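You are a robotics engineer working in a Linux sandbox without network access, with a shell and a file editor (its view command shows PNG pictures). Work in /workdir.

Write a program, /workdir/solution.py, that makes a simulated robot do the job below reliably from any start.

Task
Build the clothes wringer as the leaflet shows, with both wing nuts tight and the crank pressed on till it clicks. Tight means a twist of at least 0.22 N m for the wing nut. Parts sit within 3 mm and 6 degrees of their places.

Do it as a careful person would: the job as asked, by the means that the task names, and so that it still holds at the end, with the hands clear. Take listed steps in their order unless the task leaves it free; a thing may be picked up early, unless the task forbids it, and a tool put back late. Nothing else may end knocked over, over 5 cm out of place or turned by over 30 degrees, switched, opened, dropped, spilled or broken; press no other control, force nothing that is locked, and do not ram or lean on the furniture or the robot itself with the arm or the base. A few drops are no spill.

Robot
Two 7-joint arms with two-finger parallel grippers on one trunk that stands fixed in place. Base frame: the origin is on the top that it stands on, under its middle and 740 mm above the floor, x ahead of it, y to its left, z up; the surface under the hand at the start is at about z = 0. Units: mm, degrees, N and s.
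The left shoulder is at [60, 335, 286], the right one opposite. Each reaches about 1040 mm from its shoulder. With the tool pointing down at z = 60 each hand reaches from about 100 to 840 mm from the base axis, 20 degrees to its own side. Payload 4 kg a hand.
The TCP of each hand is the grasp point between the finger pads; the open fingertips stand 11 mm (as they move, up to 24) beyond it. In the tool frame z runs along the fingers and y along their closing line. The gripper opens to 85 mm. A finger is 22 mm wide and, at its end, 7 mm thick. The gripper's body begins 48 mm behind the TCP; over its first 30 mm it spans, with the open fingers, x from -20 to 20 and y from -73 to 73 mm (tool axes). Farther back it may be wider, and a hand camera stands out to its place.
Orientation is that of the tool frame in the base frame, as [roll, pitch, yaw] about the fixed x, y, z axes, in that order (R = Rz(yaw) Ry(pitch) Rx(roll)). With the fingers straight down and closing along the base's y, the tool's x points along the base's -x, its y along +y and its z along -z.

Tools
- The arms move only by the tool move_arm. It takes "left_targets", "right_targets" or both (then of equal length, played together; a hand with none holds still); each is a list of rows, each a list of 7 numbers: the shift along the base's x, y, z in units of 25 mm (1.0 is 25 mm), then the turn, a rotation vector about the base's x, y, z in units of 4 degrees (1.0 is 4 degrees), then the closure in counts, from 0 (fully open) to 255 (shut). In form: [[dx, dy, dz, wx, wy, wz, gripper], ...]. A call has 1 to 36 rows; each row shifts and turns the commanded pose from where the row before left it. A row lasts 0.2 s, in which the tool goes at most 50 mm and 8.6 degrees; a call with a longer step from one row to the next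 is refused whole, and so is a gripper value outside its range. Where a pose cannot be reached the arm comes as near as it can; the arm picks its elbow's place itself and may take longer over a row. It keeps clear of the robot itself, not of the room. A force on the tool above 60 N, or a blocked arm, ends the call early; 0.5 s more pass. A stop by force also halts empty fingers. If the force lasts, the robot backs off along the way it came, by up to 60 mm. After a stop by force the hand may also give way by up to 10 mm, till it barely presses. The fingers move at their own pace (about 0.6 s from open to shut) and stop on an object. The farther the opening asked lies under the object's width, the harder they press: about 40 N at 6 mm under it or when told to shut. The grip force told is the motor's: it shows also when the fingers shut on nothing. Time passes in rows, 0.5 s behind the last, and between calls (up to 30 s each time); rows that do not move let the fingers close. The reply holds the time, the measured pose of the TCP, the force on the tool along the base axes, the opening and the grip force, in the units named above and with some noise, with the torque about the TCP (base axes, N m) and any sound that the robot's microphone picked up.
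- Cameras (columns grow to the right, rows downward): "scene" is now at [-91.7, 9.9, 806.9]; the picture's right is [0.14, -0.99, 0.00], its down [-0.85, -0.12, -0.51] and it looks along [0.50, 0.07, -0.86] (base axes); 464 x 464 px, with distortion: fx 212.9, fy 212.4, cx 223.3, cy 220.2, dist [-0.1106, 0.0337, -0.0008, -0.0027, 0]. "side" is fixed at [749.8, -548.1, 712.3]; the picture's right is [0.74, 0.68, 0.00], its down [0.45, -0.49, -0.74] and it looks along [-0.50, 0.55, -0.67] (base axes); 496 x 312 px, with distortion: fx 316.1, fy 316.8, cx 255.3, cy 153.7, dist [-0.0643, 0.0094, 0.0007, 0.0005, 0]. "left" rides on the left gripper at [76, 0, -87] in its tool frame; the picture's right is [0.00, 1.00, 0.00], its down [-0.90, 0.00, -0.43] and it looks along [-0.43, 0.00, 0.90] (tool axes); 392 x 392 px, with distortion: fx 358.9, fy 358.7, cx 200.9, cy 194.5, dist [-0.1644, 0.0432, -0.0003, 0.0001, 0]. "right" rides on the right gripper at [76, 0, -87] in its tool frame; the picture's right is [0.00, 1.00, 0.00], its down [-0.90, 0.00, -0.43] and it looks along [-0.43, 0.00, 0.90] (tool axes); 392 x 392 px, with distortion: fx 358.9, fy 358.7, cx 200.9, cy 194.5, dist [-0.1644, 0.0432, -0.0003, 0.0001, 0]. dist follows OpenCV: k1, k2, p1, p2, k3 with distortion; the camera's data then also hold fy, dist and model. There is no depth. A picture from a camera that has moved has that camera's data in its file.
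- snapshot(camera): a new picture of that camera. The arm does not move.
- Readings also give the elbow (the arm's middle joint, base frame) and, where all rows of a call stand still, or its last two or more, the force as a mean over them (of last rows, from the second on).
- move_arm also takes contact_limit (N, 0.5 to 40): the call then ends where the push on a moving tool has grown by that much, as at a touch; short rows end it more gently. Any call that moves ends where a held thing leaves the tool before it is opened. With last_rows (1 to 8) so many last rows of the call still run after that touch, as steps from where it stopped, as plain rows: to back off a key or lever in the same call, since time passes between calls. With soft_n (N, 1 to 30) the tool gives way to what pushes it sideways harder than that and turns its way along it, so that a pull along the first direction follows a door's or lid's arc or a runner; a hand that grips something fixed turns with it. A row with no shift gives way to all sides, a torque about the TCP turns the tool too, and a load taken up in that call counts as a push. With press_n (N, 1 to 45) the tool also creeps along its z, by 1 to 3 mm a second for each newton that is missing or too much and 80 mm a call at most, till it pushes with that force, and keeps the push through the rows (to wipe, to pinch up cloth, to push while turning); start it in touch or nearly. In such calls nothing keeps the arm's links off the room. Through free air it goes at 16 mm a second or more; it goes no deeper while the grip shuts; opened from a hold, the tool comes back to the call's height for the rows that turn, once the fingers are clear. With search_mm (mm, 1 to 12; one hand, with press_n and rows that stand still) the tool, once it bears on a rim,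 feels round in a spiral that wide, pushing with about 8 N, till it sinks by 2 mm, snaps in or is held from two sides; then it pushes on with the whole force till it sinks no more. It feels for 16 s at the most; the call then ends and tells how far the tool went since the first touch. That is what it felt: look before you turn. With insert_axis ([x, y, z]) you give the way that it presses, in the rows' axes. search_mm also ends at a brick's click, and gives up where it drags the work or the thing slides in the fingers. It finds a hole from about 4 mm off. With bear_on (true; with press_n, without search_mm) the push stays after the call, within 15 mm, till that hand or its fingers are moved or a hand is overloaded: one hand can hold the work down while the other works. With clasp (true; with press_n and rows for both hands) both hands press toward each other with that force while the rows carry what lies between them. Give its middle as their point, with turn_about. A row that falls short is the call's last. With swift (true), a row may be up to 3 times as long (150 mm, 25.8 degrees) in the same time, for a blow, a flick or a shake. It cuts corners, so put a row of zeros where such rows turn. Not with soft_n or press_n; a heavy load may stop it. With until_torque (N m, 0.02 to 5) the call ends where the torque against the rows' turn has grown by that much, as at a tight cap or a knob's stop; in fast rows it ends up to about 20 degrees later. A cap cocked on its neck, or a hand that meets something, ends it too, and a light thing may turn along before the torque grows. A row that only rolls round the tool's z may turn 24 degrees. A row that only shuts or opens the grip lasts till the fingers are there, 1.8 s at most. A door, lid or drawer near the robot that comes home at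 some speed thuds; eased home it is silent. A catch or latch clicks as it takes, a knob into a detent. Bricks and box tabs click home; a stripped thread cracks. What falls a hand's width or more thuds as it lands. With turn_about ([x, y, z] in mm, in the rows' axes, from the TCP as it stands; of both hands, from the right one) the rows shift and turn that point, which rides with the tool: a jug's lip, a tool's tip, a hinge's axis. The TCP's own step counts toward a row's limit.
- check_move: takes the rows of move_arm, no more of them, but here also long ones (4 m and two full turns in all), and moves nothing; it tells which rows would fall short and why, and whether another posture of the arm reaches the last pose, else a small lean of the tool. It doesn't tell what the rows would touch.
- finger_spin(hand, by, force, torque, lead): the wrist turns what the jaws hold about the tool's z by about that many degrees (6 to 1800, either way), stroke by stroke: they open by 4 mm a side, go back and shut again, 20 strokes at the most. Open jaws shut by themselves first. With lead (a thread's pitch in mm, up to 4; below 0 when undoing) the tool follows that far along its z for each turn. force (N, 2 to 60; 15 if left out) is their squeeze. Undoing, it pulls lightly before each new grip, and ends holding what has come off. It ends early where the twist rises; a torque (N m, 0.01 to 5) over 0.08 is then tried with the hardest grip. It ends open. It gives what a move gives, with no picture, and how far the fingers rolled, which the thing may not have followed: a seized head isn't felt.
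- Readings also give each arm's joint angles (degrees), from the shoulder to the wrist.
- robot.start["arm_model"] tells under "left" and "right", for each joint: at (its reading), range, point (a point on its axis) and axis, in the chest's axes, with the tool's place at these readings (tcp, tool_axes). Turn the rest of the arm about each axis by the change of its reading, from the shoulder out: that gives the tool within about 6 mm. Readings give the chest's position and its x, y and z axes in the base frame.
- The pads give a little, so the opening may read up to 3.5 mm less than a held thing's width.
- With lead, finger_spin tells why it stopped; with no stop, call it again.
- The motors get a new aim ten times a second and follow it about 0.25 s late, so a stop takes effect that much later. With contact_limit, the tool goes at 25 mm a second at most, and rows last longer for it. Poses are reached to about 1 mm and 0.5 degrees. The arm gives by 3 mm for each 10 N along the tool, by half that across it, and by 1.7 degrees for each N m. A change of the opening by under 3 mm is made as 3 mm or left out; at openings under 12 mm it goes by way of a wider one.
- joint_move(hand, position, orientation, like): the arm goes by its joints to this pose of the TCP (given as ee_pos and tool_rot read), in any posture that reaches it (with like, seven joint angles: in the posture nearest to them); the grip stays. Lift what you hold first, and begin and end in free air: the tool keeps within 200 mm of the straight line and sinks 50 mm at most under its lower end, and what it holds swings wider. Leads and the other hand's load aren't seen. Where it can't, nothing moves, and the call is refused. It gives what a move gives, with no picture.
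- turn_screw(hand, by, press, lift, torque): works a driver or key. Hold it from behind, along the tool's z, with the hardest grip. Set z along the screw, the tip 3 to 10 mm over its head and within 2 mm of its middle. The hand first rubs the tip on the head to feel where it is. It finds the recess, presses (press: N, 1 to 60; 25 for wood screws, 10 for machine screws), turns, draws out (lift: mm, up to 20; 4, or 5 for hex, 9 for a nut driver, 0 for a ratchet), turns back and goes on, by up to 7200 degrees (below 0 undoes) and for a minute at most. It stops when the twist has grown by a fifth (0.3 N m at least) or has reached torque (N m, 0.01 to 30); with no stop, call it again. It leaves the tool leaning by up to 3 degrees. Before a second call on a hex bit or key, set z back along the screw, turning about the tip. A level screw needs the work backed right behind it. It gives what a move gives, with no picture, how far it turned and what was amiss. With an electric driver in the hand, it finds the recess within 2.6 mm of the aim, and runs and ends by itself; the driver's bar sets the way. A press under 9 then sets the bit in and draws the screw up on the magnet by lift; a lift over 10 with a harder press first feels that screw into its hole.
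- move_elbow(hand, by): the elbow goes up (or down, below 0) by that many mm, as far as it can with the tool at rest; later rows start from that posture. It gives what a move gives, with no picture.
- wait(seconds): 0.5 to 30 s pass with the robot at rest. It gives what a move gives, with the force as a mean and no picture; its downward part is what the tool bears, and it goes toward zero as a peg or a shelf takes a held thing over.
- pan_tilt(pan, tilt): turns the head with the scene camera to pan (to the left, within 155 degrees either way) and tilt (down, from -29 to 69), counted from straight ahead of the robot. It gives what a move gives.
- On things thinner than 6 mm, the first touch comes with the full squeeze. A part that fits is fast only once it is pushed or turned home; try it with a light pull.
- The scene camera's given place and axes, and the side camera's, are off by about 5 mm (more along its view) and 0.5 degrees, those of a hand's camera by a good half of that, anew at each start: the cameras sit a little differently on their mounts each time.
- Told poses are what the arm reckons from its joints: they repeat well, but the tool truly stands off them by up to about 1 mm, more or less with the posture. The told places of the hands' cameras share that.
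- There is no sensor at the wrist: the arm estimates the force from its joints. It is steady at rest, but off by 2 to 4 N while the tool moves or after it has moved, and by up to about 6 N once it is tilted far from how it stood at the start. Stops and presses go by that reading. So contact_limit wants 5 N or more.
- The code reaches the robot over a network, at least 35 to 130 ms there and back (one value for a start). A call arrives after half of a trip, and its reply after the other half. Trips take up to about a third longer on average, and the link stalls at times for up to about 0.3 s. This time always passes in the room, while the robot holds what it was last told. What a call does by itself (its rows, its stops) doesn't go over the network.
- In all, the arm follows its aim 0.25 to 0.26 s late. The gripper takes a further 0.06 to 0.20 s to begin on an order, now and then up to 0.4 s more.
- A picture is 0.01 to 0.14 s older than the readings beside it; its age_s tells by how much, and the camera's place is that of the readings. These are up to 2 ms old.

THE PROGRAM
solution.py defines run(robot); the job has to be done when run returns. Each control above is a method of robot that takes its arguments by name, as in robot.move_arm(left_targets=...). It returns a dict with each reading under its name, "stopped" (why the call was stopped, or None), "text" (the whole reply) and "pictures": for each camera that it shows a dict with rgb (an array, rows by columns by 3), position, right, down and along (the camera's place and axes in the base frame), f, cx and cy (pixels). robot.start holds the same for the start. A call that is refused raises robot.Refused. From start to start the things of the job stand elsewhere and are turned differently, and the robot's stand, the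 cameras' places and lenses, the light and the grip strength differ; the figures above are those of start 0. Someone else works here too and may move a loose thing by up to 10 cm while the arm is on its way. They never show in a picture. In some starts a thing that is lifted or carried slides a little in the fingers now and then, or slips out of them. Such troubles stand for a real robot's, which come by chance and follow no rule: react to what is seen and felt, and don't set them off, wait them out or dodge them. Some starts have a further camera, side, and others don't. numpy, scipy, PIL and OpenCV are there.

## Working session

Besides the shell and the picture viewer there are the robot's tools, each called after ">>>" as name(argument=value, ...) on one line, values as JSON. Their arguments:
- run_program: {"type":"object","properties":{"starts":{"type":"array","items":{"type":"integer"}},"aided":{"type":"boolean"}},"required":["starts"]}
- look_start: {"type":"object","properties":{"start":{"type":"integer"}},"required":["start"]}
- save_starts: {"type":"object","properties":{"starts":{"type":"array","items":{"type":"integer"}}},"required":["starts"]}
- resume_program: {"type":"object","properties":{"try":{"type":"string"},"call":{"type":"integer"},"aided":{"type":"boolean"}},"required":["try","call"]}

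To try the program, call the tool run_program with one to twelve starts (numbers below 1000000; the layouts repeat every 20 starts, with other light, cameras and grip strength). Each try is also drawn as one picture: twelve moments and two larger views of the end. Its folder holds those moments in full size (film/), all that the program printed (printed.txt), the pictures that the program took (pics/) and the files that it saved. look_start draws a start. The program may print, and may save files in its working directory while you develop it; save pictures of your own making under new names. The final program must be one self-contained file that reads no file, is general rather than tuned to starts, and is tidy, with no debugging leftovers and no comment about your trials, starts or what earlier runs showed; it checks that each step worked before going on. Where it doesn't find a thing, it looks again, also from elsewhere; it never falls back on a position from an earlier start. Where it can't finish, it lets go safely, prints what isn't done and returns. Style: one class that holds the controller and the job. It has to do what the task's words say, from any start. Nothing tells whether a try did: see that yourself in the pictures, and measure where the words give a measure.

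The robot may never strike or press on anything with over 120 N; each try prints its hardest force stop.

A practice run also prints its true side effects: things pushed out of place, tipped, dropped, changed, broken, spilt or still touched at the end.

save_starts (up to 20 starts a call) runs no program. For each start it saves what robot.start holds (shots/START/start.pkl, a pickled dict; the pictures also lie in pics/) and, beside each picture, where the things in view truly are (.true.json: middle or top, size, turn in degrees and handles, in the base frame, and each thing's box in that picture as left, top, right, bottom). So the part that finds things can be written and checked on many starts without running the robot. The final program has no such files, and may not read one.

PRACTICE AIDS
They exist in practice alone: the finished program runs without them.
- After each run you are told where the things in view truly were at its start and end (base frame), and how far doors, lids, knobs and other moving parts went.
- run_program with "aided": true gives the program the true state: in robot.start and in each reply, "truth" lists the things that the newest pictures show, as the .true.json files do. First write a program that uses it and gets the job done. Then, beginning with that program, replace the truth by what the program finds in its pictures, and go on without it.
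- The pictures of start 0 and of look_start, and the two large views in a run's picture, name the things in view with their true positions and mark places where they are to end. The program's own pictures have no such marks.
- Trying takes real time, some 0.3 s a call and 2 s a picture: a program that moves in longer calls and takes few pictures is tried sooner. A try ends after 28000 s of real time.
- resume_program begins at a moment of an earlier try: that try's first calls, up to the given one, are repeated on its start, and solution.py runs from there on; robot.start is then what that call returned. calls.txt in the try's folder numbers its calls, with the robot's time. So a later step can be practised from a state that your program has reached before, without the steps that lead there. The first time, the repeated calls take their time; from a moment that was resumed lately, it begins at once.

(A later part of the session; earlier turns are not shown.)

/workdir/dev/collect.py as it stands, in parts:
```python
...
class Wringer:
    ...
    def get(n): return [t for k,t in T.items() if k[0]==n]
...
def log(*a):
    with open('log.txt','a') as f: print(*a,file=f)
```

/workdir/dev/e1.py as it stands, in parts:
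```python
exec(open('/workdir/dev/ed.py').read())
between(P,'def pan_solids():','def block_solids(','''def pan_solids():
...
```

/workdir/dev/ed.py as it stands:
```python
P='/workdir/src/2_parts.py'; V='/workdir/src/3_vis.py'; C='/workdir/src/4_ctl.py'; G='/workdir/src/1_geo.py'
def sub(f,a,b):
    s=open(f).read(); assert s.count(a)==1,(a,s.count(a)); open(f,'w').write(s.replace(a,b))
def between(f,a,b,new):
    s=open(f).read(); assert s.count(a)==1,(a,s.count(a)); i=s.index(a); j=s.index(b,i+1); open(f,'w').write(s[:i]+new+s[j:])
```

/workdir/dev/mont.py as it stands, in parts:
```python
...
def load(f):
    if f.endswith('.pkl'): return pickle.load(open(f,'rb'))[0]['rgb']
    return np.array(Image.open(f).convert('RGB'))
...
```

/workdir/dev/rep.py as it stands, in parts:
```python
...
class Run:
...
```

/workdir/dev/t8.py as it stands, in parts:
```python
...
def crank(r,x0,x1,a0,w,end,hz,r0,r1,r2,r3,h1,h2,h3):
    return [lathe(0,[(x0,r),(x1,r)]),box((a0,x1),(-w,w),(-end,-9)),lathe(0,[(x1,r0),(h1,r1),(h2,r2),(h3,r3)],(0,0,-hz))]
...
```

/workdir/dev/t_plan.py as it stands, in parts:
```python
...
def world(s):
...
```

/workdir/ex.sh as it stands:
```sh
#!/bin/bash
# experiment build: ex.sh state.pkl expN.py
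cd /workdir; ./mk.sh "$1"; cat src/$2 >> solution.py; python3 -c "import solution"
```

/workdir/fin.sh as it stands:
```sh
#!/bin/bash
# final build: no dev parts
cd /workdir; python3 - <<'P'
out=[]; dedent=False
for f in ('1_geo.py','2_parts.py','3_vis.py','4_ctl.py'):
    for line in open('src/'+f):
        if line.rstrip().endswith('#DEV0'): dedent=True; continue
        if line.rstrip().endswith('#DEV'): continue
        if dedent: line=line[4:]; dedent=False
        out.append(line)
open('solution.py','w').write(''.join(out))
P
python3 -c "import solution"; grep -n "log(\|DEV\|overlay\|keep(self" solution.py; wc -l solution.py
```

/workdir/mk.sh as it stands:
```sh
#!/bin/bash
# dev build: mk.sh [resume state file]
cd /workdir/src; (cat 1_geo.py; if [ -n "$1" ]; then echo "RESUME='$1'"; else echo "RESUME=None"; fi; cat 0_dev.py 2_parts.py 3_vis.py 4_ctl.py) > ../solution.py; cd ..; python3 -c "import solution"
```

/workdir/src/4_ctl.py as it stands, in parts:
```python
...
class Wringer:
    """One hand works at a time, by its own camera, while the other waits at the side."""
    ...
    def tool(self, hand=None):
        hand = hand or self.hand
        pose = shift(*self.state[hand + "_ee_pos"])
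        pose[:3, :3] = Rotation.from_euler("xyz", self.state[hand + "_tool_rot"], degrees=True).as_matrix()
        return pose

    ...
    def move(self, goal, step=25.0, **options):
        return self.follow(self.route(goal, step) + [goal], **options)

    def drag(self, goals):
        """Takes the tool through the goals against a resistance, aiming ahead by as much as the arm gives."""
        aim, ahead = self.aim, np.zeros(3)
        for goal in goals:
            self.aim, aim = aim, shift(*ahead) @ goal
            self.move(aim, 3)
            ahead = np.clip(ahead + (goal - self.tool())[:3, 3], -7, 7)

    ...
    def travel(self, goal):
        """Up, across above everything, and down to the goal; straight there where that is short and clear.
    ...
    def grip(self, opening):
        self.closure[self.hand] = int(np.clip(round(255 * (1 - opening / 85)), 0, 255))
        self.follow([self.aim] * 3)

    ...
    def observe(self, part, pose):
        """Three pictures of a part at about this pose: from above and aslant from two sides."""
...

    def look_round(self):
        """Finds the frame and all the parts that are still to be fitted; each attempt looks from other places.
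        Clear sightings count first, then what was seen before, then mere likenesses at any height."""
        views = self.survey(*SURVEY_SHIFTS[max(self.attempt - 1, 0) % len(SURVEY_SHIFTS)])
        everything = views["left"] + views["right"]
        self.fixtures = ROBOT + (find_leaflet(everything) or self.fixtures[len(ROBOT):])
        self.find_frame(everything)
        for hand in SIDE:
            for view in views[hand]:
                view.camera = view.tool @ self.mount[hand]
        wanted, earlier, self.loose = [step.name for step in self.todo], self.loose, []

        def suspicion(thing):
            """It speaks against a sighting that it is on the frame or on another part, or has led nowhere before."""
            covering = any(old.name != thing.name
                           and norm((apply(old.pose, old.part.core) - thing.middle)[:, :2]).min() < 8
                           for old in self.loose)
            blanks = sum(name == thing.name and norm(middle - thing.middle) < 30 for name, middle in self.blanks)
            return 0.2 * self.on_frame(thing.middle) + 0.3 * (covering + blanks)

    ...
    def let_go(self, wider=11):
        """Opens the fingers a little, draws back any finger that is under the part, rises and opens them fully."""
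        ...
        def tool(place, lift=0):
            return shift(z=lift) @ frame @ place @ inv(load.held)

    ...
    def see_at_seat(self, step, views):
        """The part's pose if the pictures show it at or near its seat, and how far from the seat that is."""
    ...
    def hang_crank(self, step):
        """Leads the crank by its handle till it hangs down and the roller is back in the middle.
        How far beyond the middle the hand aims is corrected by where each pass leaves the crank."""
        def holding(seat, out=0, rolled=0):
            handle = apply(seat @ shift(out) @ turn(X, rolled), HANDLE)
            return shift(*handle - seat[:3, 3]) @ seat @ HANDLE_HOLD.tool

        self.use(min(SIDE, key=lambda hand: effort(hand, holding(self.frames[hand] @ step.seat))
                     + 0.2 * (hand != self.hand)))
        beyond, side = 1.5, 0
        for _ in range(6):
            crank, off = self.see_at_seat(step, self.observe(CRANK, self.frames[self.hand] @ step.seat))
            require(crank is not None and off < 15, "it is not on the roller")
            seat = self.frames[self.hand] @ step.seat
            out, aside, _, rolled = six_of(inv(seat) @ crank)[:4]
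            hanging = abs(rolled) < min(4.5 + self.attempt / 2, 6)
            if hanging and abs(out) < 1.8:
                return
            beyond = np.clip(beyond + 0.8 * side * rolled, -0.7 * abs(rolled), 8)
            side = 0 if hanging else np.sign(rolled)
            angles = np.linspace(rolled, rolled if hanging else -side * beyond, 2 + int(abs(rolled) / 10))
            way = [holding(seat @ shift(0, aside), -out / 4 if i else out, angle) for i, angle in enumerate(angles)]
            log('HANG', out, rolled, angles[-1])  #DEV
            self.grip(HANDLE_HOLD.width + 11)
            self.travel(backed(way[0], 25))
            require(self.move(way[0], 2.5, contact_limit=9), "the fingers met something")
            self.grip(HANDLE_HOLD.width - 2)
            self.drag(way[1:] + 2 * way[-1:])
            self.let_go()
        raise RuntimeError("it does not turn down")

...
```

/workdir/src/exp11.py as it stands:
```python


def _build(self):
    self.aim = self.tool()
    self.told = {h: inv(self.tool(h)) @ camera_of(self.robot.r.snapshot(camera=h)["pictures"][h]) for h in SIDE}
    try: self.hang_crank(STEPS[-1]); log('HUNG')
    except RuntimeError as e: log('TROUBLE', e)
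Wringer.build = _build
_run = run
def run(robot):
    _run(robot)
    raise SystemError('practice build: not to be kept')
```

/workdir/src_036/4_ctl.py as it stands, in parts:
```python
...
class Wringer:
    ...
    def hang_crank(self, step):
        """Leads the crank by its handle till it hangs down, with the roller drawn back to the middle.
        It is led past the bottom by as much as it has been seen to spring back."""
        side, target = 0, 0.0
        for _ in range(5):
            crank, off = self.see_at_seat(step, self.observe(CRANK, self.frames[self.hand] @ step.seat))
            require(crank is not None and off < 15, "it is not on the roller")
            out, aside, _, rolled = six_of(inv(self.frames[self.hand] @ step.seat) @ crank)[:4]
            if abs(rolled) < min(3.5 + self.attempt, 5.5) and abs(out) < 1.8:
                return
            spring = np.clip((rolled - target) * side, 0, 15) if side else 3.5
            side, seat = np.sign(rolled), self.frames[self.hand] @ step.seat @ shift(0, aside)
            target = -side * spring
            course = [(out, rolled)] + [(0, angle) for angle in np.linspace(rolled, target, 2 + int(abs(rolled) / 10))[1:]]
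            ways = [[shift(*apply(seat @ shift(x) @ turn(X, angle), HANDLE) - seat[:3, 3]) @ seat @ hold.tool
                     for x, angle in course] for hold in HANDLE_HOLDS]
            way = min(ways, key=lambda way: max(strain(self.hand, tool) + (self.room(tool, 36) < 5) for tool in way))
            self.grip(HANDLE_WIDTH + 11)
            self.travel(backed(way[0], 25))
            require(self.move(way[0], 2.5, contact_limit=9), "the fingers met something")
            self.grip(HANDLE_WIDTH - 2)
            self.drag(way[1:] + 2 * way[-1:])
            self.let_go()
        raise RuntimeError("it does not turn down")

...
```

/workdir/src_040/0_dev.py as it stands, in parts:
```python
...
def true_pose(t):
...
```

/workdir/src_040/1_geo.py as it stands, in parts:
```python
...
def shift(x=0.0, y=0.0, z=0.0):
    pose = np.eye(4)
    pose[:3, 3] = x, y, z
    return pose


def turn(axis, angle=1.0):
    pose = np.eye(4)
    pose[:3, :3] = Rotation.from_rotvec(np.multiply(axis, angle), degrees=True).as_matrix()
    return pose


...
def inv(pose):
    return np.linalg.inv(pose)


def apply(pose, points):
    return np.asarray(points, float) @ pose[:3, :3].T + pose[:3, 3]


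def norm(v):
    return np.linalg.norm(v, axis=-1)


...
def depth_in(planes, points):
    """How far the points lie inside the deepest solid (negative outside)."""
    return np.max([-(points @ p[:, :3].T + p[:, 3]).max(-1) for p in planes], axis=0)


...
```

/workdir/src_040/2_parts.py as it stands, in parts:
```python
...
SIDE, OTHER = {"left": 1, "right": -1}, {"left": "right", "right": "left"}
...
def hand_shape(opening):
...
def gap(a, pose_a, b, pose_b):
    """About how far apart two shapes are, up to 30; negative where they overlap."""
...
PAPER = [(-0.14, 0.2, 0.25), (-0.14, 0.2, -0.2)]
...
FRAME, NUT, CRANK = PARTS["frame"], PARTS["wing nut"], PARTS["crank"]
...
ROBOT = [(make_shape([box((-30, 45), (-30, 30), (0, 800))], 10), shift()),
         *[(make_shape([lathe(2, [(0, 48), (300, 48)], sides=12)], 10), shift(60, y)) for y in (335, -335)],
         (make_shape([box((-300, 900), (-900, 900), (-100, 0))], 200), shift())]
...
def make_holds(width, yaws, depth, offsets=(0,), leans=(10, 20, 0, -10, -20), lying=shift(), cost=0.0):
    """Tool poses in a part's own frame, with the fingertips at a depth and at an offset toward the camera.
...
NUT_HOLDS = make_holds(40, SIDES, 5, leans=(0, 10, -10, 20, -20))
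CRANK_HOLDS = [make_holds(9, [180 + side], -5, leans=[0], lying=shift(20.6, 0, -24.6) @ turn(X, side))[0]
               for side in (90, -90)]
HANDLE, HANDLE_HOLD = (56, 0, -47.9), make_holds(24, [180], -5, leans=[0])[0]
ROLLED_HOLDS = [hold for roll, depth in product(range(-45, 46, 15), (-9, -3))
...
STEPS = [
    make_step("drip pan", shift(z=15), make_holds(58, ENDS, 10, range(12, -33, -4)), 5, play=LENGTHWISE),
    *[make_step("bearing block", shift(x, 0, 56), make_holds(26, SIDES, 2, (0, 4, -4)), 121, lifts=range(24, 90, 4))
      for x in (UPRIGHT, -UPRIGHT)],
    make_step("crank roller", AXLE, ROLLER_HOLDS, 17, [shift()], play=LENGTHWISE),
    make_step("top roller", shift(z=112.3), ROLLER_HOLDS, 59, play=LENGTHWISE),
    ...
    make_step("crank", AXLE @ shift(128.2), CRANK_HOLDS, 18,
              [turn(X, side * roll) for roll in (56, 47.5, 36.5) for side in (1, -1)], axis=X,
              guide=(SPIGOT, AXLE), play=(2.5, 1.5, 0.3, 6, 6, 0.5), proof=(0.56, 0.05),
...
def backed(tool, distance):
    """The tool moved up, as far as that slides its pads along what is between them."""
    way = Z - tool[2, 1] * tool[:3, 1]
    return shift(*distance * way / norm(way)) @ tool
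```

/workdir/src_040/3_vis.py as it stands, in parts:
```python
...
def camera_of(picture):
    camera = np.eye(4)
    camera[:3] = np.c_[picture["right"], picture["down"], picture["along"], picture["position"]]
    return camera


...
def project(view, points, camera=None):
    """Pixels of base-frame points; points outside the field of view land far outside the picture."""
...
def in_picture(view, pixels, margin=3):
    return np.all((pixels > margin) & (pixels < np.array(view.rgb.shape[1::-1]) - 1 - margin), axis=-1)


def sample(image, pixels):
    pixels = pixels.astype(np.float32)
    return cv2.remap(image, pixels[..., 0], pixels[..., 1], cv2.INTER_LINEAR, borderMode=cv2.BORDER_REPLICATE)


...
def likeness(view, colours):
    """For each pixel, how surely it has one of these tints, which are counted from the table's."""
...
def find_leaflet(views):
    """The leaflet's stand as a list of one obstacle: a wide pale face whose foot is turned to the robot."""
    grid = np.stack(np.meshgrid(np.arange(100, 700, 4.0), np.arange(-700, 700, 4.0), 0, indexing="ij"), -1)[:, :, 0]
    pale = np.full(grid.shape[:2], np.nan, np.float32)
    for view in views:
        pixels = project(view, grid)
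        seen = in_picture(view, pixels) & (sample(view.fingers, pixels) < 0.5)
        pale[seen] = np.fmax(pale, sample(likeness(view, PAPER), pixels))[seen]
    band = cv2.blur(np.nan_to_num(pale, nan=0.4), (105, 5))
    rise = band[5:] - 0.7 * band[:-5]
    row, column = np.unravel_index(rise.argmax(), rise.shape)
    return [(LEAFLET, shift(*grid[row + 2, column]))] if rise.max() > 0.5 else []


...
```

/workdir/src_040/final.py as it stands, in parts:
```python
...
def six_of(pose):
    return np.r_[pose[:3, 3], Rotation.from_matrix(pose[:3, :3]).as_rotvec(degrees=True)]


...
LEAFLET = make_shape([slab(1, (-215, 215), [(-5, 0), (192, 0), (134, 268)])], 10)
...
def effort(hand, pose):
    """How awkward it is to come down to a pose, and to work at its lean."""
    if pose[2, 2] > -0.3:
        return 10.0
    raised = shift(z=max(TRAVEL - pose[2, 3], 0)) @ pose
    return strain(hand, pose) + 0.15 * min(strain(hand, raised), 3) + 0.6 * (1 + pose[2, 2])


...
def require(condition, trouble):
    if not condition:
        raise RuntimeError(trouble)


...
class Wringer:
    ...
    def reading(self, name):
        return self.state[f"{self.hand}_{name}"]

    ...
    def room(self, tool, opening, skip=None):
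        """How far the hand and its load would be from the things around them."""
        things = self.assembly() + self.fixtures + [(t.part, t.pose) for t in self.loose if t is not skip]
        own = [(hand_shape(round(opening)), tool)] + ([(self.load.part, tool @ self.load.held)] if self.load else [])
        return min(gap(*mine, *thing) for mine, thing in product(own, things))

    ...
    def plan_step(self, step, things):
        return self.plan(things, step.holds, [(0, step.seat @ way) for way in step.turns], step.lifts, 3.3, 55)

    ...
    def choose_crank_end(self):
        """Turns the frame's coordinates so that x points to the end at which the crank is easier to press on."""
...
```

```bash
cd /workdir
cat > dev/t_leaf2.py <<'EOF'
import sys; K=int(sys.argv[1])
exec(open('/workdir/dev/rep.py').read())
def fl(views,step):
    grid = np.stack(np.meshgrid(np.arange(100, 700, step), np.arange(-700, 700, 4.0), 0, indexing="ij"), -1)[:, :, 0]
    pale = np.full(grid.shape[:2], np.nan, np.float32)
    for view in views:
        pixels = project(view, grid)
        seen = in_picture(view, pixels) & (sample(view.fingers, pixels) < 0.5)
        pale[seen] = np.fmax(pale, sample(likeness(view, PAPER), pixels))[seen]
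    n=int(20/step)
    band = cv2.blur(np.nan_to_num(pale, nan=0.4), (105, n))
    rise = band[n:] - 0.7 * band[:-n]
    row, column = np.unravel_index(rise.argmax(), rise.shape)
    return grid[row + n//2, column][0]
for run in sorted(glob.glob('/workdir/runs/035_start*')+glob.glob('/workdir/runs/036_start*')+glob.glob('/workdir/runs/040_start*'))[K::2]:
    s=int(run.split('start')[-1])%20
    A=[t for f in glob.glob(f'/workdir/shots/{s}/**/*.true.json',recursive=True) for t in (lambda d: d if isinstance(d,list) else d.get('things',d))(json.load(open(f)))]
    T=[t for t in A if 'leaflet' in t['name']][0]; F=true_pose([t for t in A if 'frame' in t['name']][0])
    R=Run(run.split('/')[-1],F); vs=[R.view(f) for f in R.fs[:5]]
    x=T['centre'][0]-96
    print(run[-3:],find_leaflet(vs)[0][1][0,3]-x,round(fl(vs,20/15)-x,1),end='; ',flush=True)
EOF
export OMP_NUM_THREADS=1; (python3 dev/t_leaf2.py 0 > /tmp/a.txt 2>&1 & python3 dev/t_leaf2.py 1 > /tmp/b.txt 2>&1; wait); cat /tmp/a.txt; echo; cat /tmp/b.txt
```

```text
200 -3.0 -0.3; 202 -2.0 0.7; 205 -1.0 -1.0; 208 -1.0 -1.0; 210 -3.0 -0.3; 213 -2.0 0.7; 301 -2.0 -0.7; 305 -1.0 -1.0; 309 -1.0 0.3; 311 -2.0 -0.7; 315 0.0 -0.0; 318 -1.0 0.3; 500 -3.0 -1.7; 
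201 -2.0 -0.7; 203 1.0 2.3; 206 -2.0 -0.7; 209 -5.0 -2.3; 212 -1.0 0.3; 217 -2.0 0.7; 304 -1.0 0.3; 307 -5.0 -2.3; 310 -3.0 -1.7; 314 0.0 1.3; 316 -1.0 -1.0; 319 -1.0 0.3; 507 -1.0 1.7; 
```

```bash
cd /workdir && cat > /tmp/r.py <<'EOF'
exec(open('/workdir/dev/lib.py').read())
st=STEPS[-1]
def holds(d,depth=-5): return [make_holds(9,[180+90*sd],depth,leans=[0],lying=shift(20.6,0,-24.6)@turn(X,sd*(90+d)))[0] for sd in (1,-1)]
asm=[('frame',FRAME,shift())]+[(s.name,s.part,s.seat) for s in STEPS[:-1]]
for roll,d,dep in ((56,0,-5),(49,-7,-5),(49,-7,-4),(49,-7,-6),(46,-7,-5),(50,-6,-5)):
  for k in (0,1):
    t=min((st.seat@turn(X,sd*roll)@holds(d,dep)[k].tool for sd in (1,-1)),key=lambda t:t[2,2])
    H=hand_shape(12); g=sorted((round(float(gap(H,t,p,q)),1),n) for n,p,q in asm)[:2]
    n,p,q=[a for a in asm if a[0]==g[0][1]][0]
    pts=apply(inv(t)@q,p.point); i=np.argmax(depth_in(H.planes,pts))
    print(roll,d,dep,k,g,'tool-frame point',pts[i].round(),'frame point',apply(q,p.point[i]).round())
EOF
OMP_NUM_THREADS=1 python3 /tmp/r.py
```

```text
56 0 -5 0 [(5.2, 'frame'), (7.8, 'crank roller')] tool-frame point [ 25. -47. -36.] frame point [102. -31. 120.]
56 0 -5 1 [(2.7, 'wing nut'), (5.2, 'frame')] tool-frame point [  86.   40. -107.] frame point [109.  20. 213.]
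49 -7 -5 0 [(4.5, 'frame'), (7.8, 'crank roller')] tool-frame point [ 18. -47. -30.] frame point [102. -31. 107.]
49 -7 -5 1 [(1.3, 'wing nut'), (4.5, 'frame')] tool-frame point [  85.   42. -109.] frame point [107.  20. 211.]
49 -7 -4 0 [(5.0, 'frame'), (7.8, 'crank roller')] tool-frame point [ 18. -47. -29.] frame point [102. -31. 107.]
49 -7 -4 1 [(1.7, 'wing nut'), (5.0, 'frame')] tool-frame point [  86.   36. -108.] frame point [113.  20. 212.]
49 -7 -6 0 [(4.2, 'frame'), (7.8, 'crank roller')] tool-frame point [ 18. -47. -31.] frame point [102. -31. 107.]
49 -7 -6 1 [(1.0, 'wing nut'), (4.2, 'frame')] tool-frame point [  85.   34. -109.] frame point [115.  20. 210.]
46 -7 -5 0 [(5.2, 'frame'), (7.8, 'crank roller')] tool-frame point [ 19. -47. -28.] frame point [102. -32. 105.]
46 -7 -5 1 [(5.2, 'frame'), (6.6, 'wing nut')] tool-frame point [ 19.  47. -28.] frame point [102.  32. 105.]
50 -6 -5 0 [(4.7, 'frame'), (7.8, 'crank roller')] tool-frame point [ 18. -47. -29.] frame point [102. -31. 107.]
50 -6 -5 1 [(1.5, 'wing nut'), (4.7, 'frame')] tool-frame point [  86.   35. -109.] frame point [114.  20. 211.]
```

```bash
cd /workdir && cat > /tmp/r.py <<'EOF'
exec(open('/workdir/dev/lib.py').read())
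st=STEPS[-1]
def holds(d,depth=-5): return [make_holds(9,[180+90*sd],depth,leans=[0],lying=shift(20.6,0,-24.6)@turn(X,sd*(90+d)))[0] for sd in (1,-1)]
for roll,d in ((56,0),(49,-7),(46,-7),(46,0)):
    t=min((st.seat@turn(X,sd*roll)@holds(d)[1].tool for sd in (1,-1)),key=lambda t:t[2,2])
    print(roll,d,[round(float(min(gap(hand_shape(12),shift(x)@t,NUT,shift(95,18,182)@turn(Z,a)) for x in (0,-4))),1) for a in range(0,180,15)])
# nut angle in the frame at the crank end, past runs
for f in ('dev/e036.txt','dev/e040.txt'):
  for line in open(f):
    if not line.strip(): continue
    s,rest=line.split(':'); rows=np.array([list(map(float,r.split())) for r in rest.split(';')[1:]]); fy=float(rest.split(';')[0].split()[2])
    n=min(rows[9:11],key=lambda r:norm(r[:2]-rows[11][:2])); print(s,round((n[3]-fy)%180),end='; ')
EOF
OMP_NUM_THREADS=1 python3 /tmp/r.py
```

```text
56 0 [4.9, 5.1, 4.9, 3.1, 1.6, 0.7, 3.0, 6.1, 8.6, 8.5, 6.7, 5.1]
49 -7 [4.9, 4.4, 2.2, 0.1, -1.4, -1.7, 3.0, 5.7, 7.8, 8.7, 6.7, 5.1]
46 -7 [4.9, 5.1, 4.8, 2.7, 1.1, 0.3, 3.0, 6.1, 8.4, 6.6, 6.7, 5.1]
46 0 [4.8, 4.4, 6.5, 9.5, 9.3, 9.9, 9.3, 9.9, 12.1, 9.5, 6.7, 4.8]
301 179; 304 105; 305 27; 307 106; 309 169; 310 5; 311 85; 314 110; 315 90; 316 112; 318 117; 319 22; 500 27; 507 108; 
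```

```bash
cd /workdir && python3 - <<'EOF'
exec(open('dev/ed.py').read())
sub(C,'''        How far beyond the middle the hand aims is corrected by where each pass leaves the crank."""''','''        For the last few degrees the hand stands still at the middle, and the shutting fingers bring the handle there."""'''.replace("For the last few degrees the hand stands still at the middle, and the shutting fingers bring the handle there.","For the last few degrees the hand stands at the middle, and the fingers bring the handle there as they shut."))
sub(C,'''        beyond, side = 1.5, 0
        for _ in range(6):
''','''        for _ in range(5):
''')
sub(C,'''            hanging = abs(rolled) < min(4.5 + self.attempt / 2, 6)
            if hanging and abs(out) < 1.8:
                return
            beyond = np.clip(beyond + 0.8 * side * rolled, -0.7 * abs(rolled), 8)
            side = 0 if hanging else np.sign(rolled)
            angles = np.linspace(rolled, rolled if hanging else -side * beyond, 2 + int(abs(rolled) / 10))
''','''            if abs(rolled) < min(4 + self.attempt, 6) and abs(out) < 1.8:
                return
            first = rolled if abs(rolled) > 18 else 0
            angles = np.linspace(first, 0, 2 + int(abs(first) / 10))
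''')
sub(C,'''            self.grip(HANDLE_HOLD.width + 11)
''','''            self.grip(HANDLE_HOLD.width + 11 + 1.7 * abs(rolled - first))
''')
sub(C,'''            self.grip(HANDLE_HOLD.width - 2)
''','''            self.grip(HANDLE_HOLD.width - (2 if first else HANDLE_HOLD.squeeze))
''')
# leaflet
sub(V,'''    grid = np.stack(np.meshgrid(np.arange(100, 700, 4.0), np.arange(-700, 700, 4.0), 0, indexing="ij"), -1)[:, :, 0]''','''    grid = np.stack(np.meshgrid(np.arange(100, 700, 4 / 3), np.arange(-700, 700, 4.0), 0, indexing="ij"), -1)[:, :, 0]''')
sub(V,'(105, 5))\n    rise = band[5:] - 0.7 * band[:-5]','(105, 15))\n    rise = band[15:] - 0.7 * band[:-15]')
sub(V,'grid[row + 2, column]','grid[row + 7, column]')
sub(C,'''        self.fixtures = ROBOT + (find_leaflet(everything) or self.fixtures[len(ROBOT):])
''','''        self.note_leaflet(everything)
''')
sub(C,'''                view.camera = view.tool @ self.mount[hand]
''','''                view.camera = view.tool @ self.mount[hand]
        self.note_leaflet(everything)
''')
sub(C,'''    def look_round(self):
''','''    def note_leaflet(self, views):
        self.fixtures = ROBOT + (find_leaflet(views) or self.fixtures[len(ROBOT):])

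    def look_round(self):
''')
# crank holds and rolls
sub(P,'''CRANK_HOLDS = [make_holds(9, [180 + side], -5, leans=[0], lying=shift(20.6, 0, -24.6) @ turn(X, side))[0]
               for side in (90, -90)]
''','''CRANK_HOLDS = [make_holds(9, [180 + 90 * side], -5, leans=[0], cost=tip / 70,
                          lying=shift(20.6, 0, -24.6) @ turn(X, side * (90 - tip)))[0]
               for side in (1, -1) for tip in (0, 4, 7)]
CRANK_ROLLS = (46, 56)  # the clamped roller tends to rest every 22.5 degrees, so the first lets the crank hang straight
''')
sub(P,'for roll in (56, 47.5, 36.5) for side','for roll in CRANK_ROLLS for side')
EOF
sed -n '/def press_crank/,/let_go(6)/p' src/4_ctl.py | tail -6; grep -n "let_go(" src/4_ctl.py | cut -c1-100; ./ex.sh /workdir/dev/state_901.pkl exp11.py
```

```text
                break
            self.aim = shift(*-ahead * out) @ start
        self.note_frame(frame @ shift(-max(frame_slid(), 0)))
        self.move(shift(*3 * out) @ self.tool() if self.clicked else shift(*30 * out) @ start, 2)
        require(self.clicked, "it does not click")
        self.let_go(6)
503:    def let_go(self, wider=11):
557:        self.let_go()
698:                    return self.let_go()
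721:        self.let_go(6)
748:            self.let_go()
784:        self.let_go()
792:            self.let_go()
```

>>> resume_program(try="040_start507", call=901, aided=true)

```text
start 507: the program crashed; ended at 2077 s after 42 calls; force stops 0; side effects: none; picture: runs/043_start507/film.png
truly, at the start (base frame, mm): wringer frame middle [371.0, 28.0, 101.0], turned -85.0 degrees; drip pan middle [330.0, 243.0, 15.0], turned 0.0 degrees; bearing block middle [237.0, -255.0, 15.0], turned -90.0 degrees; pressure block middle [351.0, -234.0, 18.0], turned 29.0 degrees; bearing block middle [299.0, -255.0, 15.0], turned -90.0 degrees; pressure block middle [446.0, -270.0, 18.0], turned -142.0 degrees; crank roller middle [330.0, 391.0, 24.0], turned -90.0 degrees; top roller middle [315.0, 321.0, 24.0], turned -90.0 degrees; leaf spring middle [330.0, -319.0, 13.0], turned 0.0 degrees; top bar middle [330.0, -401.0, 12.0], turned 0.0 degrees; wing nut middle [227.0, 110.0, 16.0], turned 0.0 degrees; wing nut middle [227.0, 38.0, 16.0], turned 0.0 degrees; wringer crank middle [228.0, -59.0, 17.0], turned 0.0 degrees; wringer leaflet middle [585.0, -270.0, 133.0], turned -90.0 degrees; wringer tray middle [330.0, -335.0, 7.0], turned -90.0 degrees; crank tray middle [227.0, 10.0, 8.0], turned -90.0 degrees
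truly, at the end (base frame, mm): wringer frame middle [371.0, 28.0, 101.0], turned -85.0 degrees; drip pan middle [371.0, 27.0, 26.0], turned 95.0 degrees; pressure block middle [362.0, 123.0, 132.0], turned -85.0 degrees; bearing block middle [362.0, 123.0, 56.0], turned -85.0 degrees; crank roller middle [369.0, 46.0, 73.0], turned 5.0 degrees; top roller middle [370.0, 30.0, 113.0], turned 5.0 degrees; leaf spring middle [371.0, 30.0, 155.0], turned 95.0 degrees; top bar middle [371.0, 28.0, 174.0], turned 95.0 degrees; wing nut middle [397.0, -65.0, 193.0], turned -70.0 degrees; wing nut middle [344.0, 120.0, 193.0], turned 23.0 degrees; wringer crank middle [357.0, 191.0, 49.0], turned 4.0 degrees; roller tray middle [330.0, 315.0, 7.0], turned -90.0 degrees; crank tray middle [227.0, 10.0, 8.0], turned -90.0 degrees
Traceback (most recent call last):
  File "solution.py", line 1812, in run
    raise SystemError('practice build: not to be kept')
SystemError: practice build: not to be kept
```

```bash
cd /workdir && cp src_040/final.py solution.py; cat > /tmp/hl.sh <<'EOF'
grep -v " snap [lr]" runs/$1/log.txt | sed 's/np.float64//g; s/array//g; s/ j \[[^]]*\]//' | awk '/SEATED|HUNG|TROUBLE|HANG/{print; p=0; next} / o 2[234]\./{print; p=2; next} p>0{print; p--}' | sed 's/ T \[[^]]*\]//; s/\(\.[0-9][0-9]\)[0-9]*/\1/g' | cut -c1-125
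EOF
bash /tmp/hl.sh 043_start507
```

```text
SEATED crank 3 True 3.6 [-3.6 -0.2 -0.07 55.2 0.44 -1.66] [0.78 0.91] TRUE [337.0, 185.0, 59.0] y-175.0 t90 d[0.98 -13.22 -4.
HANG -4.35 55.20 0.0
#920 t2043/56 3 r [315.7 203.2 64.4] [179.9 -0.1 95.3] F [-1.03 0.28 1.19] o 24.1 18.3
#921 t2045/61 5 r [320. 205.3 58.4] [179.8 0.5 95.3] F [-2.2 -7.9 3.4] o 23.8 18.3
#922 t2046/66 4 r [325.1 207.8 52.7] [179.9 0.8 95.4] F [-3.3 -11.4 1.8] o 23.8 17.1
#923 t2048/70 4 r [330.5 209.8 48. ] [-179.8 0.9 95.3] F [-4.9 -11. 0.6] o 23.8 17.6
#924 t2049/75 5 r [336.2 211.8 44.4] [-179.7 0.8 95.4] F [-7.9 -8.8 0.1] o 23.8 18.1
#925 t2051/80 5 r [347.2 213.9 43.3] [-179.6 0.6 95.3] F [-6.1 -5.3 0.6] o 23.8 18.3
#926 t2052/85 4 r [352.6 214.3 43.5] [-179.6 0.4 95.4] F [-6.9 -2.2 -0.9] o 24.1 18.3
#927 t2053/88 2 r [354.5 214. 44.2] [-179.7 0.1 95.5] F [-5.4 1.2 -2.1] o 24.1 18.5
#928 t2054/91 2 r [355.7 214.1 46. ] [-179.9 -0.2 95.6] F [-4.4 3.6 -2.4] o 24.1 18.3
#929 t2056/95 3 r [355.6 213.9 46.1] [-179.8 -0.1 95.6] F [0.03 0.14 -0.83] o 34.6 0.0
#930 t2058/96 6 r [361. 212.7 76.4] [-179.8 -0.2 95.6] F [-0.3 -1.1 0. ] o 34.6 0.1
SEATED crank 3 True 0.9 [0.15 -0.86 0.17 -1.83 -0.15 0.57] [0.83 0.93] TRUE [357.0, 191.0, 49.0] y4.0 t90 d[72. 23.26 -23.11]
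HUNG
```

```bash
cd /workdir && cat > src/exp12.py <<'EOF'


def _build(self):
    self.aim = self.tool(); step = STEPS[-1]
    self.told = {h: inv(self.tool(h)) @ camera_of(self.robot.r.snapshot(camera=h)["pictures"][h]) for h in SIDE}
    def holding(a):
        seat = self.frames[self.hand] @ step.seat
        return shift(*apply(seat @ turn(X, a), HANDLE) - seat[:3, 3]) @ seat @ HANDLE_HOLD.tool
    for push in (None, -11, 11):
        if push:
            self.grip(50); self.travel(backed(holding(0), 25)); self.move(holding(0), 2.5, contact_limit=9); self.grip(22)
            self.drag([holding(push), holding(push)]); self.let_go(); log('TROUBLE pushed on purpose', push)
        try: self.hang_crank(step); log('HUNG')
        except RuntimeError as e: log('TROUBLE', e)
        for _ in range(2): self.state = self.robot.wait(seconds=30)
        log('HUNG a minute later:'); self.see_at_seat(step, self.observe(CRANK, self.frames[self.hand] @ step.seat))
Wringer.build = _build
_run = run
def run(robot):
    _run(robot)
    raise SystemError('practice build: not to be kept')
EOF
./ex.sh /workdir/dev/state_901.pkl exp12.py
```

```text
(no output)
```

>>> resume_program(try="040_start507", call=901, aided=true)

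```text
start 507: the program crashed; ended at 2617 s after 197 calls; force stops 0; side effects: none; picture: runs/044_start507/film.png
truly, at the start (base frame, mm): wringer frame middle [371.0, 28.0, 101.0], turned -85.0 degrees; drip pan middle [330.0, 243.0, 15.0], turned 0.0 degrees; bearing block middle [237.0, -255.0, 15.0], turned -90.0 degrees; pressure block middle [351.0, -234.0, 18.0], turned 29.0 degrees; bearing block middle [299.0, -255.0, 15.0], turned -90.0 degrees; pressure block middle [446.0, -270.0, 18.0], turned -142.0 degrees; crank roller middle [330.0, 391.0, 24.0], turned -90.0 degrees; top roller middle [315.0, 321.0, 24.0], turned -90.0 degrees; leaf spring middle [330.0, -319.0, 13.0], turned 0.0 degrees; top bar middle [330.0, -401.0, 12.0], turned 0.0 degrees; wing nut middle [227.0, 110.0, 16.0], turned 0.0 degrees; wing nut middle [227.0, 38.0, 16.0], turned 0.0 degrees; wringer crank middle [228.0, -59.0, 17.0], turned 0.0 degrees; wringer leaflet middle [585.0, -270.0, 133.0], turned -90.0 degrees; wringer tray middle [330.0, -335.0, 7.0], turned -90.0 degrees; crank tray middle [227.0, 10.0, 8.0], turned -90.0 degrees
truly, at the end (base frame, mm): wringer frame middle [371.0, 28.0, 101.0], turned -85.0 degrees; drip pan middle [371.0, 27.0, 26.0], turned 95.0 degrees; pressure block middle [362.0, 123.0, 132.0], turned -85.0 degrees; bearing block middle [362.0, 123.0, 56.0], turned -85.0 degrees; crank roller middle [369.0, 47.0, 73.0], turned 5.0 degrees; top roller middle [370.0, 30.0, 113.0], turned 5.0 degrees; leaf spring middle [371.0, 30.0, 155.0], turned 95.0 degrees; top bar middle [371.0, 28.0, 174.0], turned 95.0 degrees; wing nut middle [397.0, -65.0, 193.0], turned -70.0 degrees; wing nut middle [344.0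, 120.0, 193.0], turned 23.0 degrees; wringer crank middle [356.0, 191.0, 49.0], turned 2.0 degrees; roller tray middle [330.0, 315.0, 7.0], turned -90.0 degrees; crank tray middle [227.0, 10.0, 8.0], turned -90.0 degrees
Traceback (most recent call last):
  File "solution.py", line 1821, in run
    raise SystemError('practice build: not to be kept')
SystemError: practice build: not to be kept
```

```bash
cd /workdir && cp src_040/final.py solution.py; bash /tmp/hl.sh 044_start507 | grep -v "^#.* o 2[34]\.[0-9] 1[6-9]" | cut -c1-112
```

```text
SEATED crank 3 True 3.6 [-3.49 -0.26 -1.04 53.34 -0.93 0.83] [0.8 0.91] TRUE [337.0, 185.0, 59.0] y-175.0 t90 d[
HANG -4.27 53.33 0.0
#929 t2057/93 3 r [356.9 214. 46.5] [-179.8 -0.2 95.8] F [-0.8 0.06 -1.16] o 34.6 0.1
#930 t2059/94 6 r [360.6 212.1 75.9] [-179.8 -0.3 95.8] F [0. 0.1 -0.4] o 34.6 0.0
SEATED crank 3 True 1.1 [-0.21 -1.1 0.17 -2.18 -0.15 0.42] [0.82 0.92] TRUE [357.0, 190.0, 49.0] y4.0 t90 d[71.3
HUNG
HUNG a minute later:
SEATED crank 3 True 1.0 [-0.4 -0.7 0.59 -2.58 -0.08 0.46] [0.81 0.92] TRUE [357.0, 190.0, 49.0] y4.0 t90 d[71.58
#965 t2201/222 3 r [363.3 212.3 43.6] [179.9 0.1 95.6] F [-0.09 -0.04 0.19] o 34.6 0.1
#966 t2203/224 6 r [367.5 212. 72.1] [179.9 0.1 95.6] F [-0.1 -0.3 -1.2] o 34.6 0.1
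TROUBLE pushed on purpose -11
SEATED crank 3 True 1.0 [-0.51 -0.84 0.34 -13.47 -0.17 0.47] [0.81 0.92] TRUE [362.0, 191.0, 49.0] y5.0 t90 d[71
HANG -1.36 -13.46 0.0
#984 t2250/271 3 r [356.2 209.2 44.1] [-179.9 0. 95.5] F [-0.6 0.33 0.66] o 24.1 23.1
#985 t2251/274 2 r [356.3 209.4 44.1] [-179.9 0.1 95.4] F [-1.2 -3.1 1.5] o 24.1 22.4
#986 t2252/276 2 r [356. 210.1 44.3] [-179.9 0.3 95.4] F [0.4 -6.1 2.5] o 24.1 22.4
#987 t2253/279 2 r [355.8 210.7 44.3] [-179.9 0.4 95.3] F [1. -9.4 2.8] o 24.1 22.6
#988 t2255/282 3 r [355.8 210.7 44.3] [-179.9 0.4 95.3] F [-0.61 -0.29 0.35] o 34.6 0.1
#989 t2257/283 6 r [353.1 215.2 69.3] [-180. -0.1 95.3] F [0.3 -0.3 -0.4] o 34.6 0.0
SEATED crank 3 True 1.6 [0.86 -0.65 1.21 -1.66 -0.06 -0.07] [0.81 0.93] TRUE [357.0, 191.0, 49.0] y5.0 t90 d[70.
HUNG
HUNG a minute later:
SEATED crank 3 True 1.4 [0.84 -0.95 0.54 -2.23 0.05 0.94] [0.81 0.92] TRUE [357.0, 191.0, 49.0] y5.0 t90 d[71.09
#1024 t2399/407 3 r [345.6 210.3 43.8] [-179.9 0.1 95.3] F [0.72 -0.58 -1.17] o 35.3 0.0
#1025 t2401/408 6 r [343.2 209.9 71.4] [-179.9 0.1 95.3] F [-0.4 -0.5 -0.9] o 35.3 0.0
TROUBLE pushed on purpose 11
SEATED crank 3 True 1.5 [0.93 0.43 1.04 11.03 -0.1 0.58] [0.77 0.91] TRUE [350.0, 191.0, 49.0] y-174.0 t90 d[1.3
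HANG -0.11 11.02 0.0
#1043 t2448/455 3 r [353.9 211.6 44.4] [180. 0.2 95.4] F [-0.61 -0.25 0.4 ] o 24.1 25.7
#1044 t2449/457 2 r [353.9 211.6 44.4] [180. 0.2 95.4] F [-0.3 0.1 0.3] o 24.1 25.7
#1045 t2450/459 2 r [353.8 211.5 44.5] [180. 0.1 95.5] F [0. 2.3 0.2] o 24.1 25.4
#1046 t2451/461 2 r [353.9 211.4 44.4] [180. 0.1 95.5] F [-0.1 2.3 1.4] o 24.1 25.6
#1047 t2453/465 3 r [353.6 210.5 43.2] [-180. 0.1 95. ] F [-0.81 0.59 0.01] o 35.3 0.5
#1048 t2455/468 7 r [354.4 210.8 68.7] [-180. 0.1 95. ] F [-0.2 -0.6 -0.6] o 34.6 0.1
SEATED crank 3 True 1.5 [0.63 -0.92 1.06 9.37 -0.06 0.15] [0.75 0.91] TRUE [352.0, 191.0, 49.0] y-175.0 t90 d[0.
HANG -0.19 9.36 0.0
#1066 t2502/512 3 r [354.8 211.2 44.5] [-180. -0.3 95.2] F [-0.84 0.57 -0.48] o 24.1 23.2
#1067 t2503/515 2 r [355.1 211.3 44.5] [-180. -0.3 95.1] F [-1.7 1. -0.9] o 24.1 22.7
#1068 t2504/517 2 r [355.2 211.3 44.4] [-180. -0.3 95.1] F [-0.8 0.7 1.3] o 24.1 23.1
#1069 t2505/519 2 r [355.3 211.3 44.4] [-180. -0.3 95.1] F [-0.1 0.8 1.6] o 24.1 22.9
#1070 t2506/521 3 r [354.5 211.5 43.3] [180. 0. 95.3] F [0.13 0.98 -0.23] o 34.6 0.0
#1071 t2508/522 7 r [355. 212. 69.3] [180. 0. 95.3] F [-0.6 0.1 -0.5] o 34.6 0.1
SEATED crank 3 True 1.0 [0.56 -0.69 0.48 -0.32 -0.25 -0.12] [0.82 0.92] TRUE [356.0, 191.0, 49.0] y2.0 t90 d[72.
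HUNG
HUNG a minute later:
SEATED crank 3 True 1.6 [0.45 -0.52 1.39 0.11 -0.07 -0.54] [0.81 0.91] TRUE [356.0, 191.0, 49.0] y2.0 t90 d[71.9
```

```bash
cd /workdir && python3 - <<'EOF'
exec(open('dev/ed.py').read())
sub(C,'''        require(self.clicked, "it does not click")
        self.let_go(6)
''','''        require(self.clicked, "it does not click")
        self.load = None
        self.grip(self.reading("opening") + 6)
        self.move(self.aim @ shift(z=-15), 3)
        self.let_go(0)
''')
EOF
cat > dev/t_roll5.py <<'EOF'
import sys; A=sys.argv[1:]
exec(open('/workdir/dev/t_plan.py').read().split("if __name__")[0])
st=STEPS[-1]
for s in map(int,A):
    o=[]
    for dx in (-2.5,2.5):
        w=world(s); w.fixtures[-1]=(LEAFLET,shift(dx)@w.fixtures[-1][1]); w.choose_crank_end(); w.loose=[t for t in w.loose if t.name=='crank']; w.built=[(t.part,t.seat) for t in STEPS[:-1]]
        p=w.plan_step(st,w.loose); t=w.frames[p.hand]@p.place@p.hold.tool
        o.append('%s %.2f e%.2f r%.1f roll %.0f tip %.0f'%(p.hand[0],p.cost,effort(p.hand,t),w.room(t,12,p.thing),six_of(inv(st.seat)@p.place)[3],p.hold.cost*70))
    print(s,' | '.join(o),flush=True)
EOF
./mk.sh; export OMP_NUM_THREADS=1; (python3 dev/t_roll5.py 0 1 2 3 4 5 6 7 8 9 > /tmp/a.txt 2>&1 & python3 dev/t_roll5.py 10 11 12 13 14 15 16 17 18 19 > /tmp/b.txt 2>&1; wait); cat /tmp/a.txt /tmp/b.txt; cp src_040/final.py solution.py
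```

```text
0 l 0.31 e0.19 r7.8 roll 46 tip 0 | l 0.31 e0.19 r7.8 roll 46 tip 0
1 l 1.63 e0.35 r1.9 roll 56 tip 0 | l 1.22 e0.35 r2.7 roll 56 tip 0
2 r 0.72 e0.45 r6.6 roll 46 tip 4 | r 0.72 e0.45 r6.6 roll 46 tip 4
3 r 0.82 e0.35 r4.9 roll 46 tip 7 | r 0.79 e0.35 r5.2 roll 46 tip 7
4 l 0.86 e0.63 r6.6 roll 46 tip 4 | l 0.86 e0.63 r6.6 roll 46 tip 4
5 r 1.24 e0.39 r2.7 roll 56 tip 0 | r 1.24 e0.39 r2.7 roll 56 tip 0
6 r 1.29 e0.43 r2.7 roll 56 tip 0 | r 1.29 e0.43 r2.7 roll 56 tip 0
7 r 0.79 e0.32 r5.2 roll 46 tip 7 | r 0.79 e0.32 r5.2 roll 46 tip 7
8 r 1.47 e0.50 r2.6 roll 56 tip 0 | r 1.40 e0.50 r2.7 roll 56 tip 0
9 r 1.64 e0.55 r2.7 roll 56 tip 0 | r 1.64 e0.55 r2.7 roll 56 tip 0
10 r 1.57 e0.40 r2.7 roll 56 tip 0 | r 1.57 e0.40 r2.7 roll 56 tip 0
11 r 1.38 e0.55 r5.2 roll 46 tip 7 | r 1.38 e0.55 r5.2 roll 46 tip 7
12 l 0.30 e0.18 r7.8 roll 46 tip 0 | l 0.30 e0.18 r7.8 roll 46 tip 0
13 r 0.84 e0.42 r5.2 roll 46 tip 7 | r 0.84 e0.42 r5.2 roll 46 tip 7
14 r 0.49 e0.31 r7.8 roll 46 tip 0 | r 0.49 e0.31 r7.8 roll 46 tip 0
15 r 0.56 e0.26 r6.6 roll 46 tip 4 | r 0.56 e0.26 r6.6 roll 46 tip 4
16 r 0.68 e0.26 r6.6 roll 46 tip 4 | r 0.68 e0.26 r6.6 roll 46 tip 4
17 r 0.81 e0.39 r6.6 roll 46 tip 4 | r 0.81 e0.39 r6.6 roll 46 tip 4
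18 r 0.66 e0.36 r6.6 roll 46 tip 4 | r 0.66 e0.36 r6.6 roll 46 tip 4
19 r 0.44 e0.25 r7.8 roll 46 tip 0 | r 0.44 e0.25 r7.8 roll 46 tip 0
```

```bash
cd /workdir && ./fin.sh; awk 'length>120{print FNR": "$0}' solution.py; mkdir -p src_045 && cp src/*.py src_045/ && cp solution.py src_045/final.py && md5sum solution.py; diff src_040/final.py solution.py | grep '^>' | cut -c1-130
```

```text
642:    red, green, blue = np.moveaxis(np.log(rgb + 4), -1, 0)
1683 solution.py
5345015d46dbd74f5fd6801ce5b45e65  solution.py
> CRANK_HOLDS = [make_holds(9, [180 + 90 * side], -5, leans=[0], cost=tip / 70,
>                           lying=shift(20.6, 0, -24.6) @ turn(X, side * (90 - tip)))[0]
>                for side in (1, -1) for tip in (0, 4, 7)]
> CRANK_ROLLS = (46, 56)  # the clamped roller tends to rest every 22.5 degrees, so the first lets the crank hang straight
>               [turn(X, side * roll) for roll in CRANK_ROLLS for side in (1, -1)], axis=X,
>     grid = np.stack(np.meshgrid(np.arange(100, 700, 4 / 3), np.arange(-700, 700, 4.0), 0, indexing="ij"), -1)[:, :, 0]
>     band = cv2.blur(np.nan_to_num(pale, nan=0.4), (105, 15))
>     rise = band[15:] - 0.7 * band[:-15]
>     return [(LEAFLET, shift(*grid[row + 7, column]))] if rise.max() > 0.5 else []
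>     def note_leaflet(self, views):
>         self.fixtures = ROBOT + (find_leaflet(views) or self.fixtures[len(ROBOT):])
> 
>         self.note_leaflet(everything)
>         self.note_leaflet(everything)
>         self.load = None
>         self.grip(self.reading("opening") + 6)
>         self.move(self.aim @ shift(z=-15), 3)
>         self.let_go(0)
>         For the last few degrees the hand stands at the middle, and the fingers bring the handle there as they shut."""
>         for _ in range(5):
>             if abs(rolled) < min(4 + self.attempt, 6) and abs(out) < 1.8:
>             first = rolled if abs(rolled) > 18 else 0
>             angles = np.linspace(first, 0, 2 + int(abs(first) / 10))
>             self.grip(HANDLE_HOLD.width + 11 + 1.7 * abs(rolled - first))
>             self.grip(HANDLE_HOLD.width - (2 if first else HANDLE_HOLD.squeeze))
```

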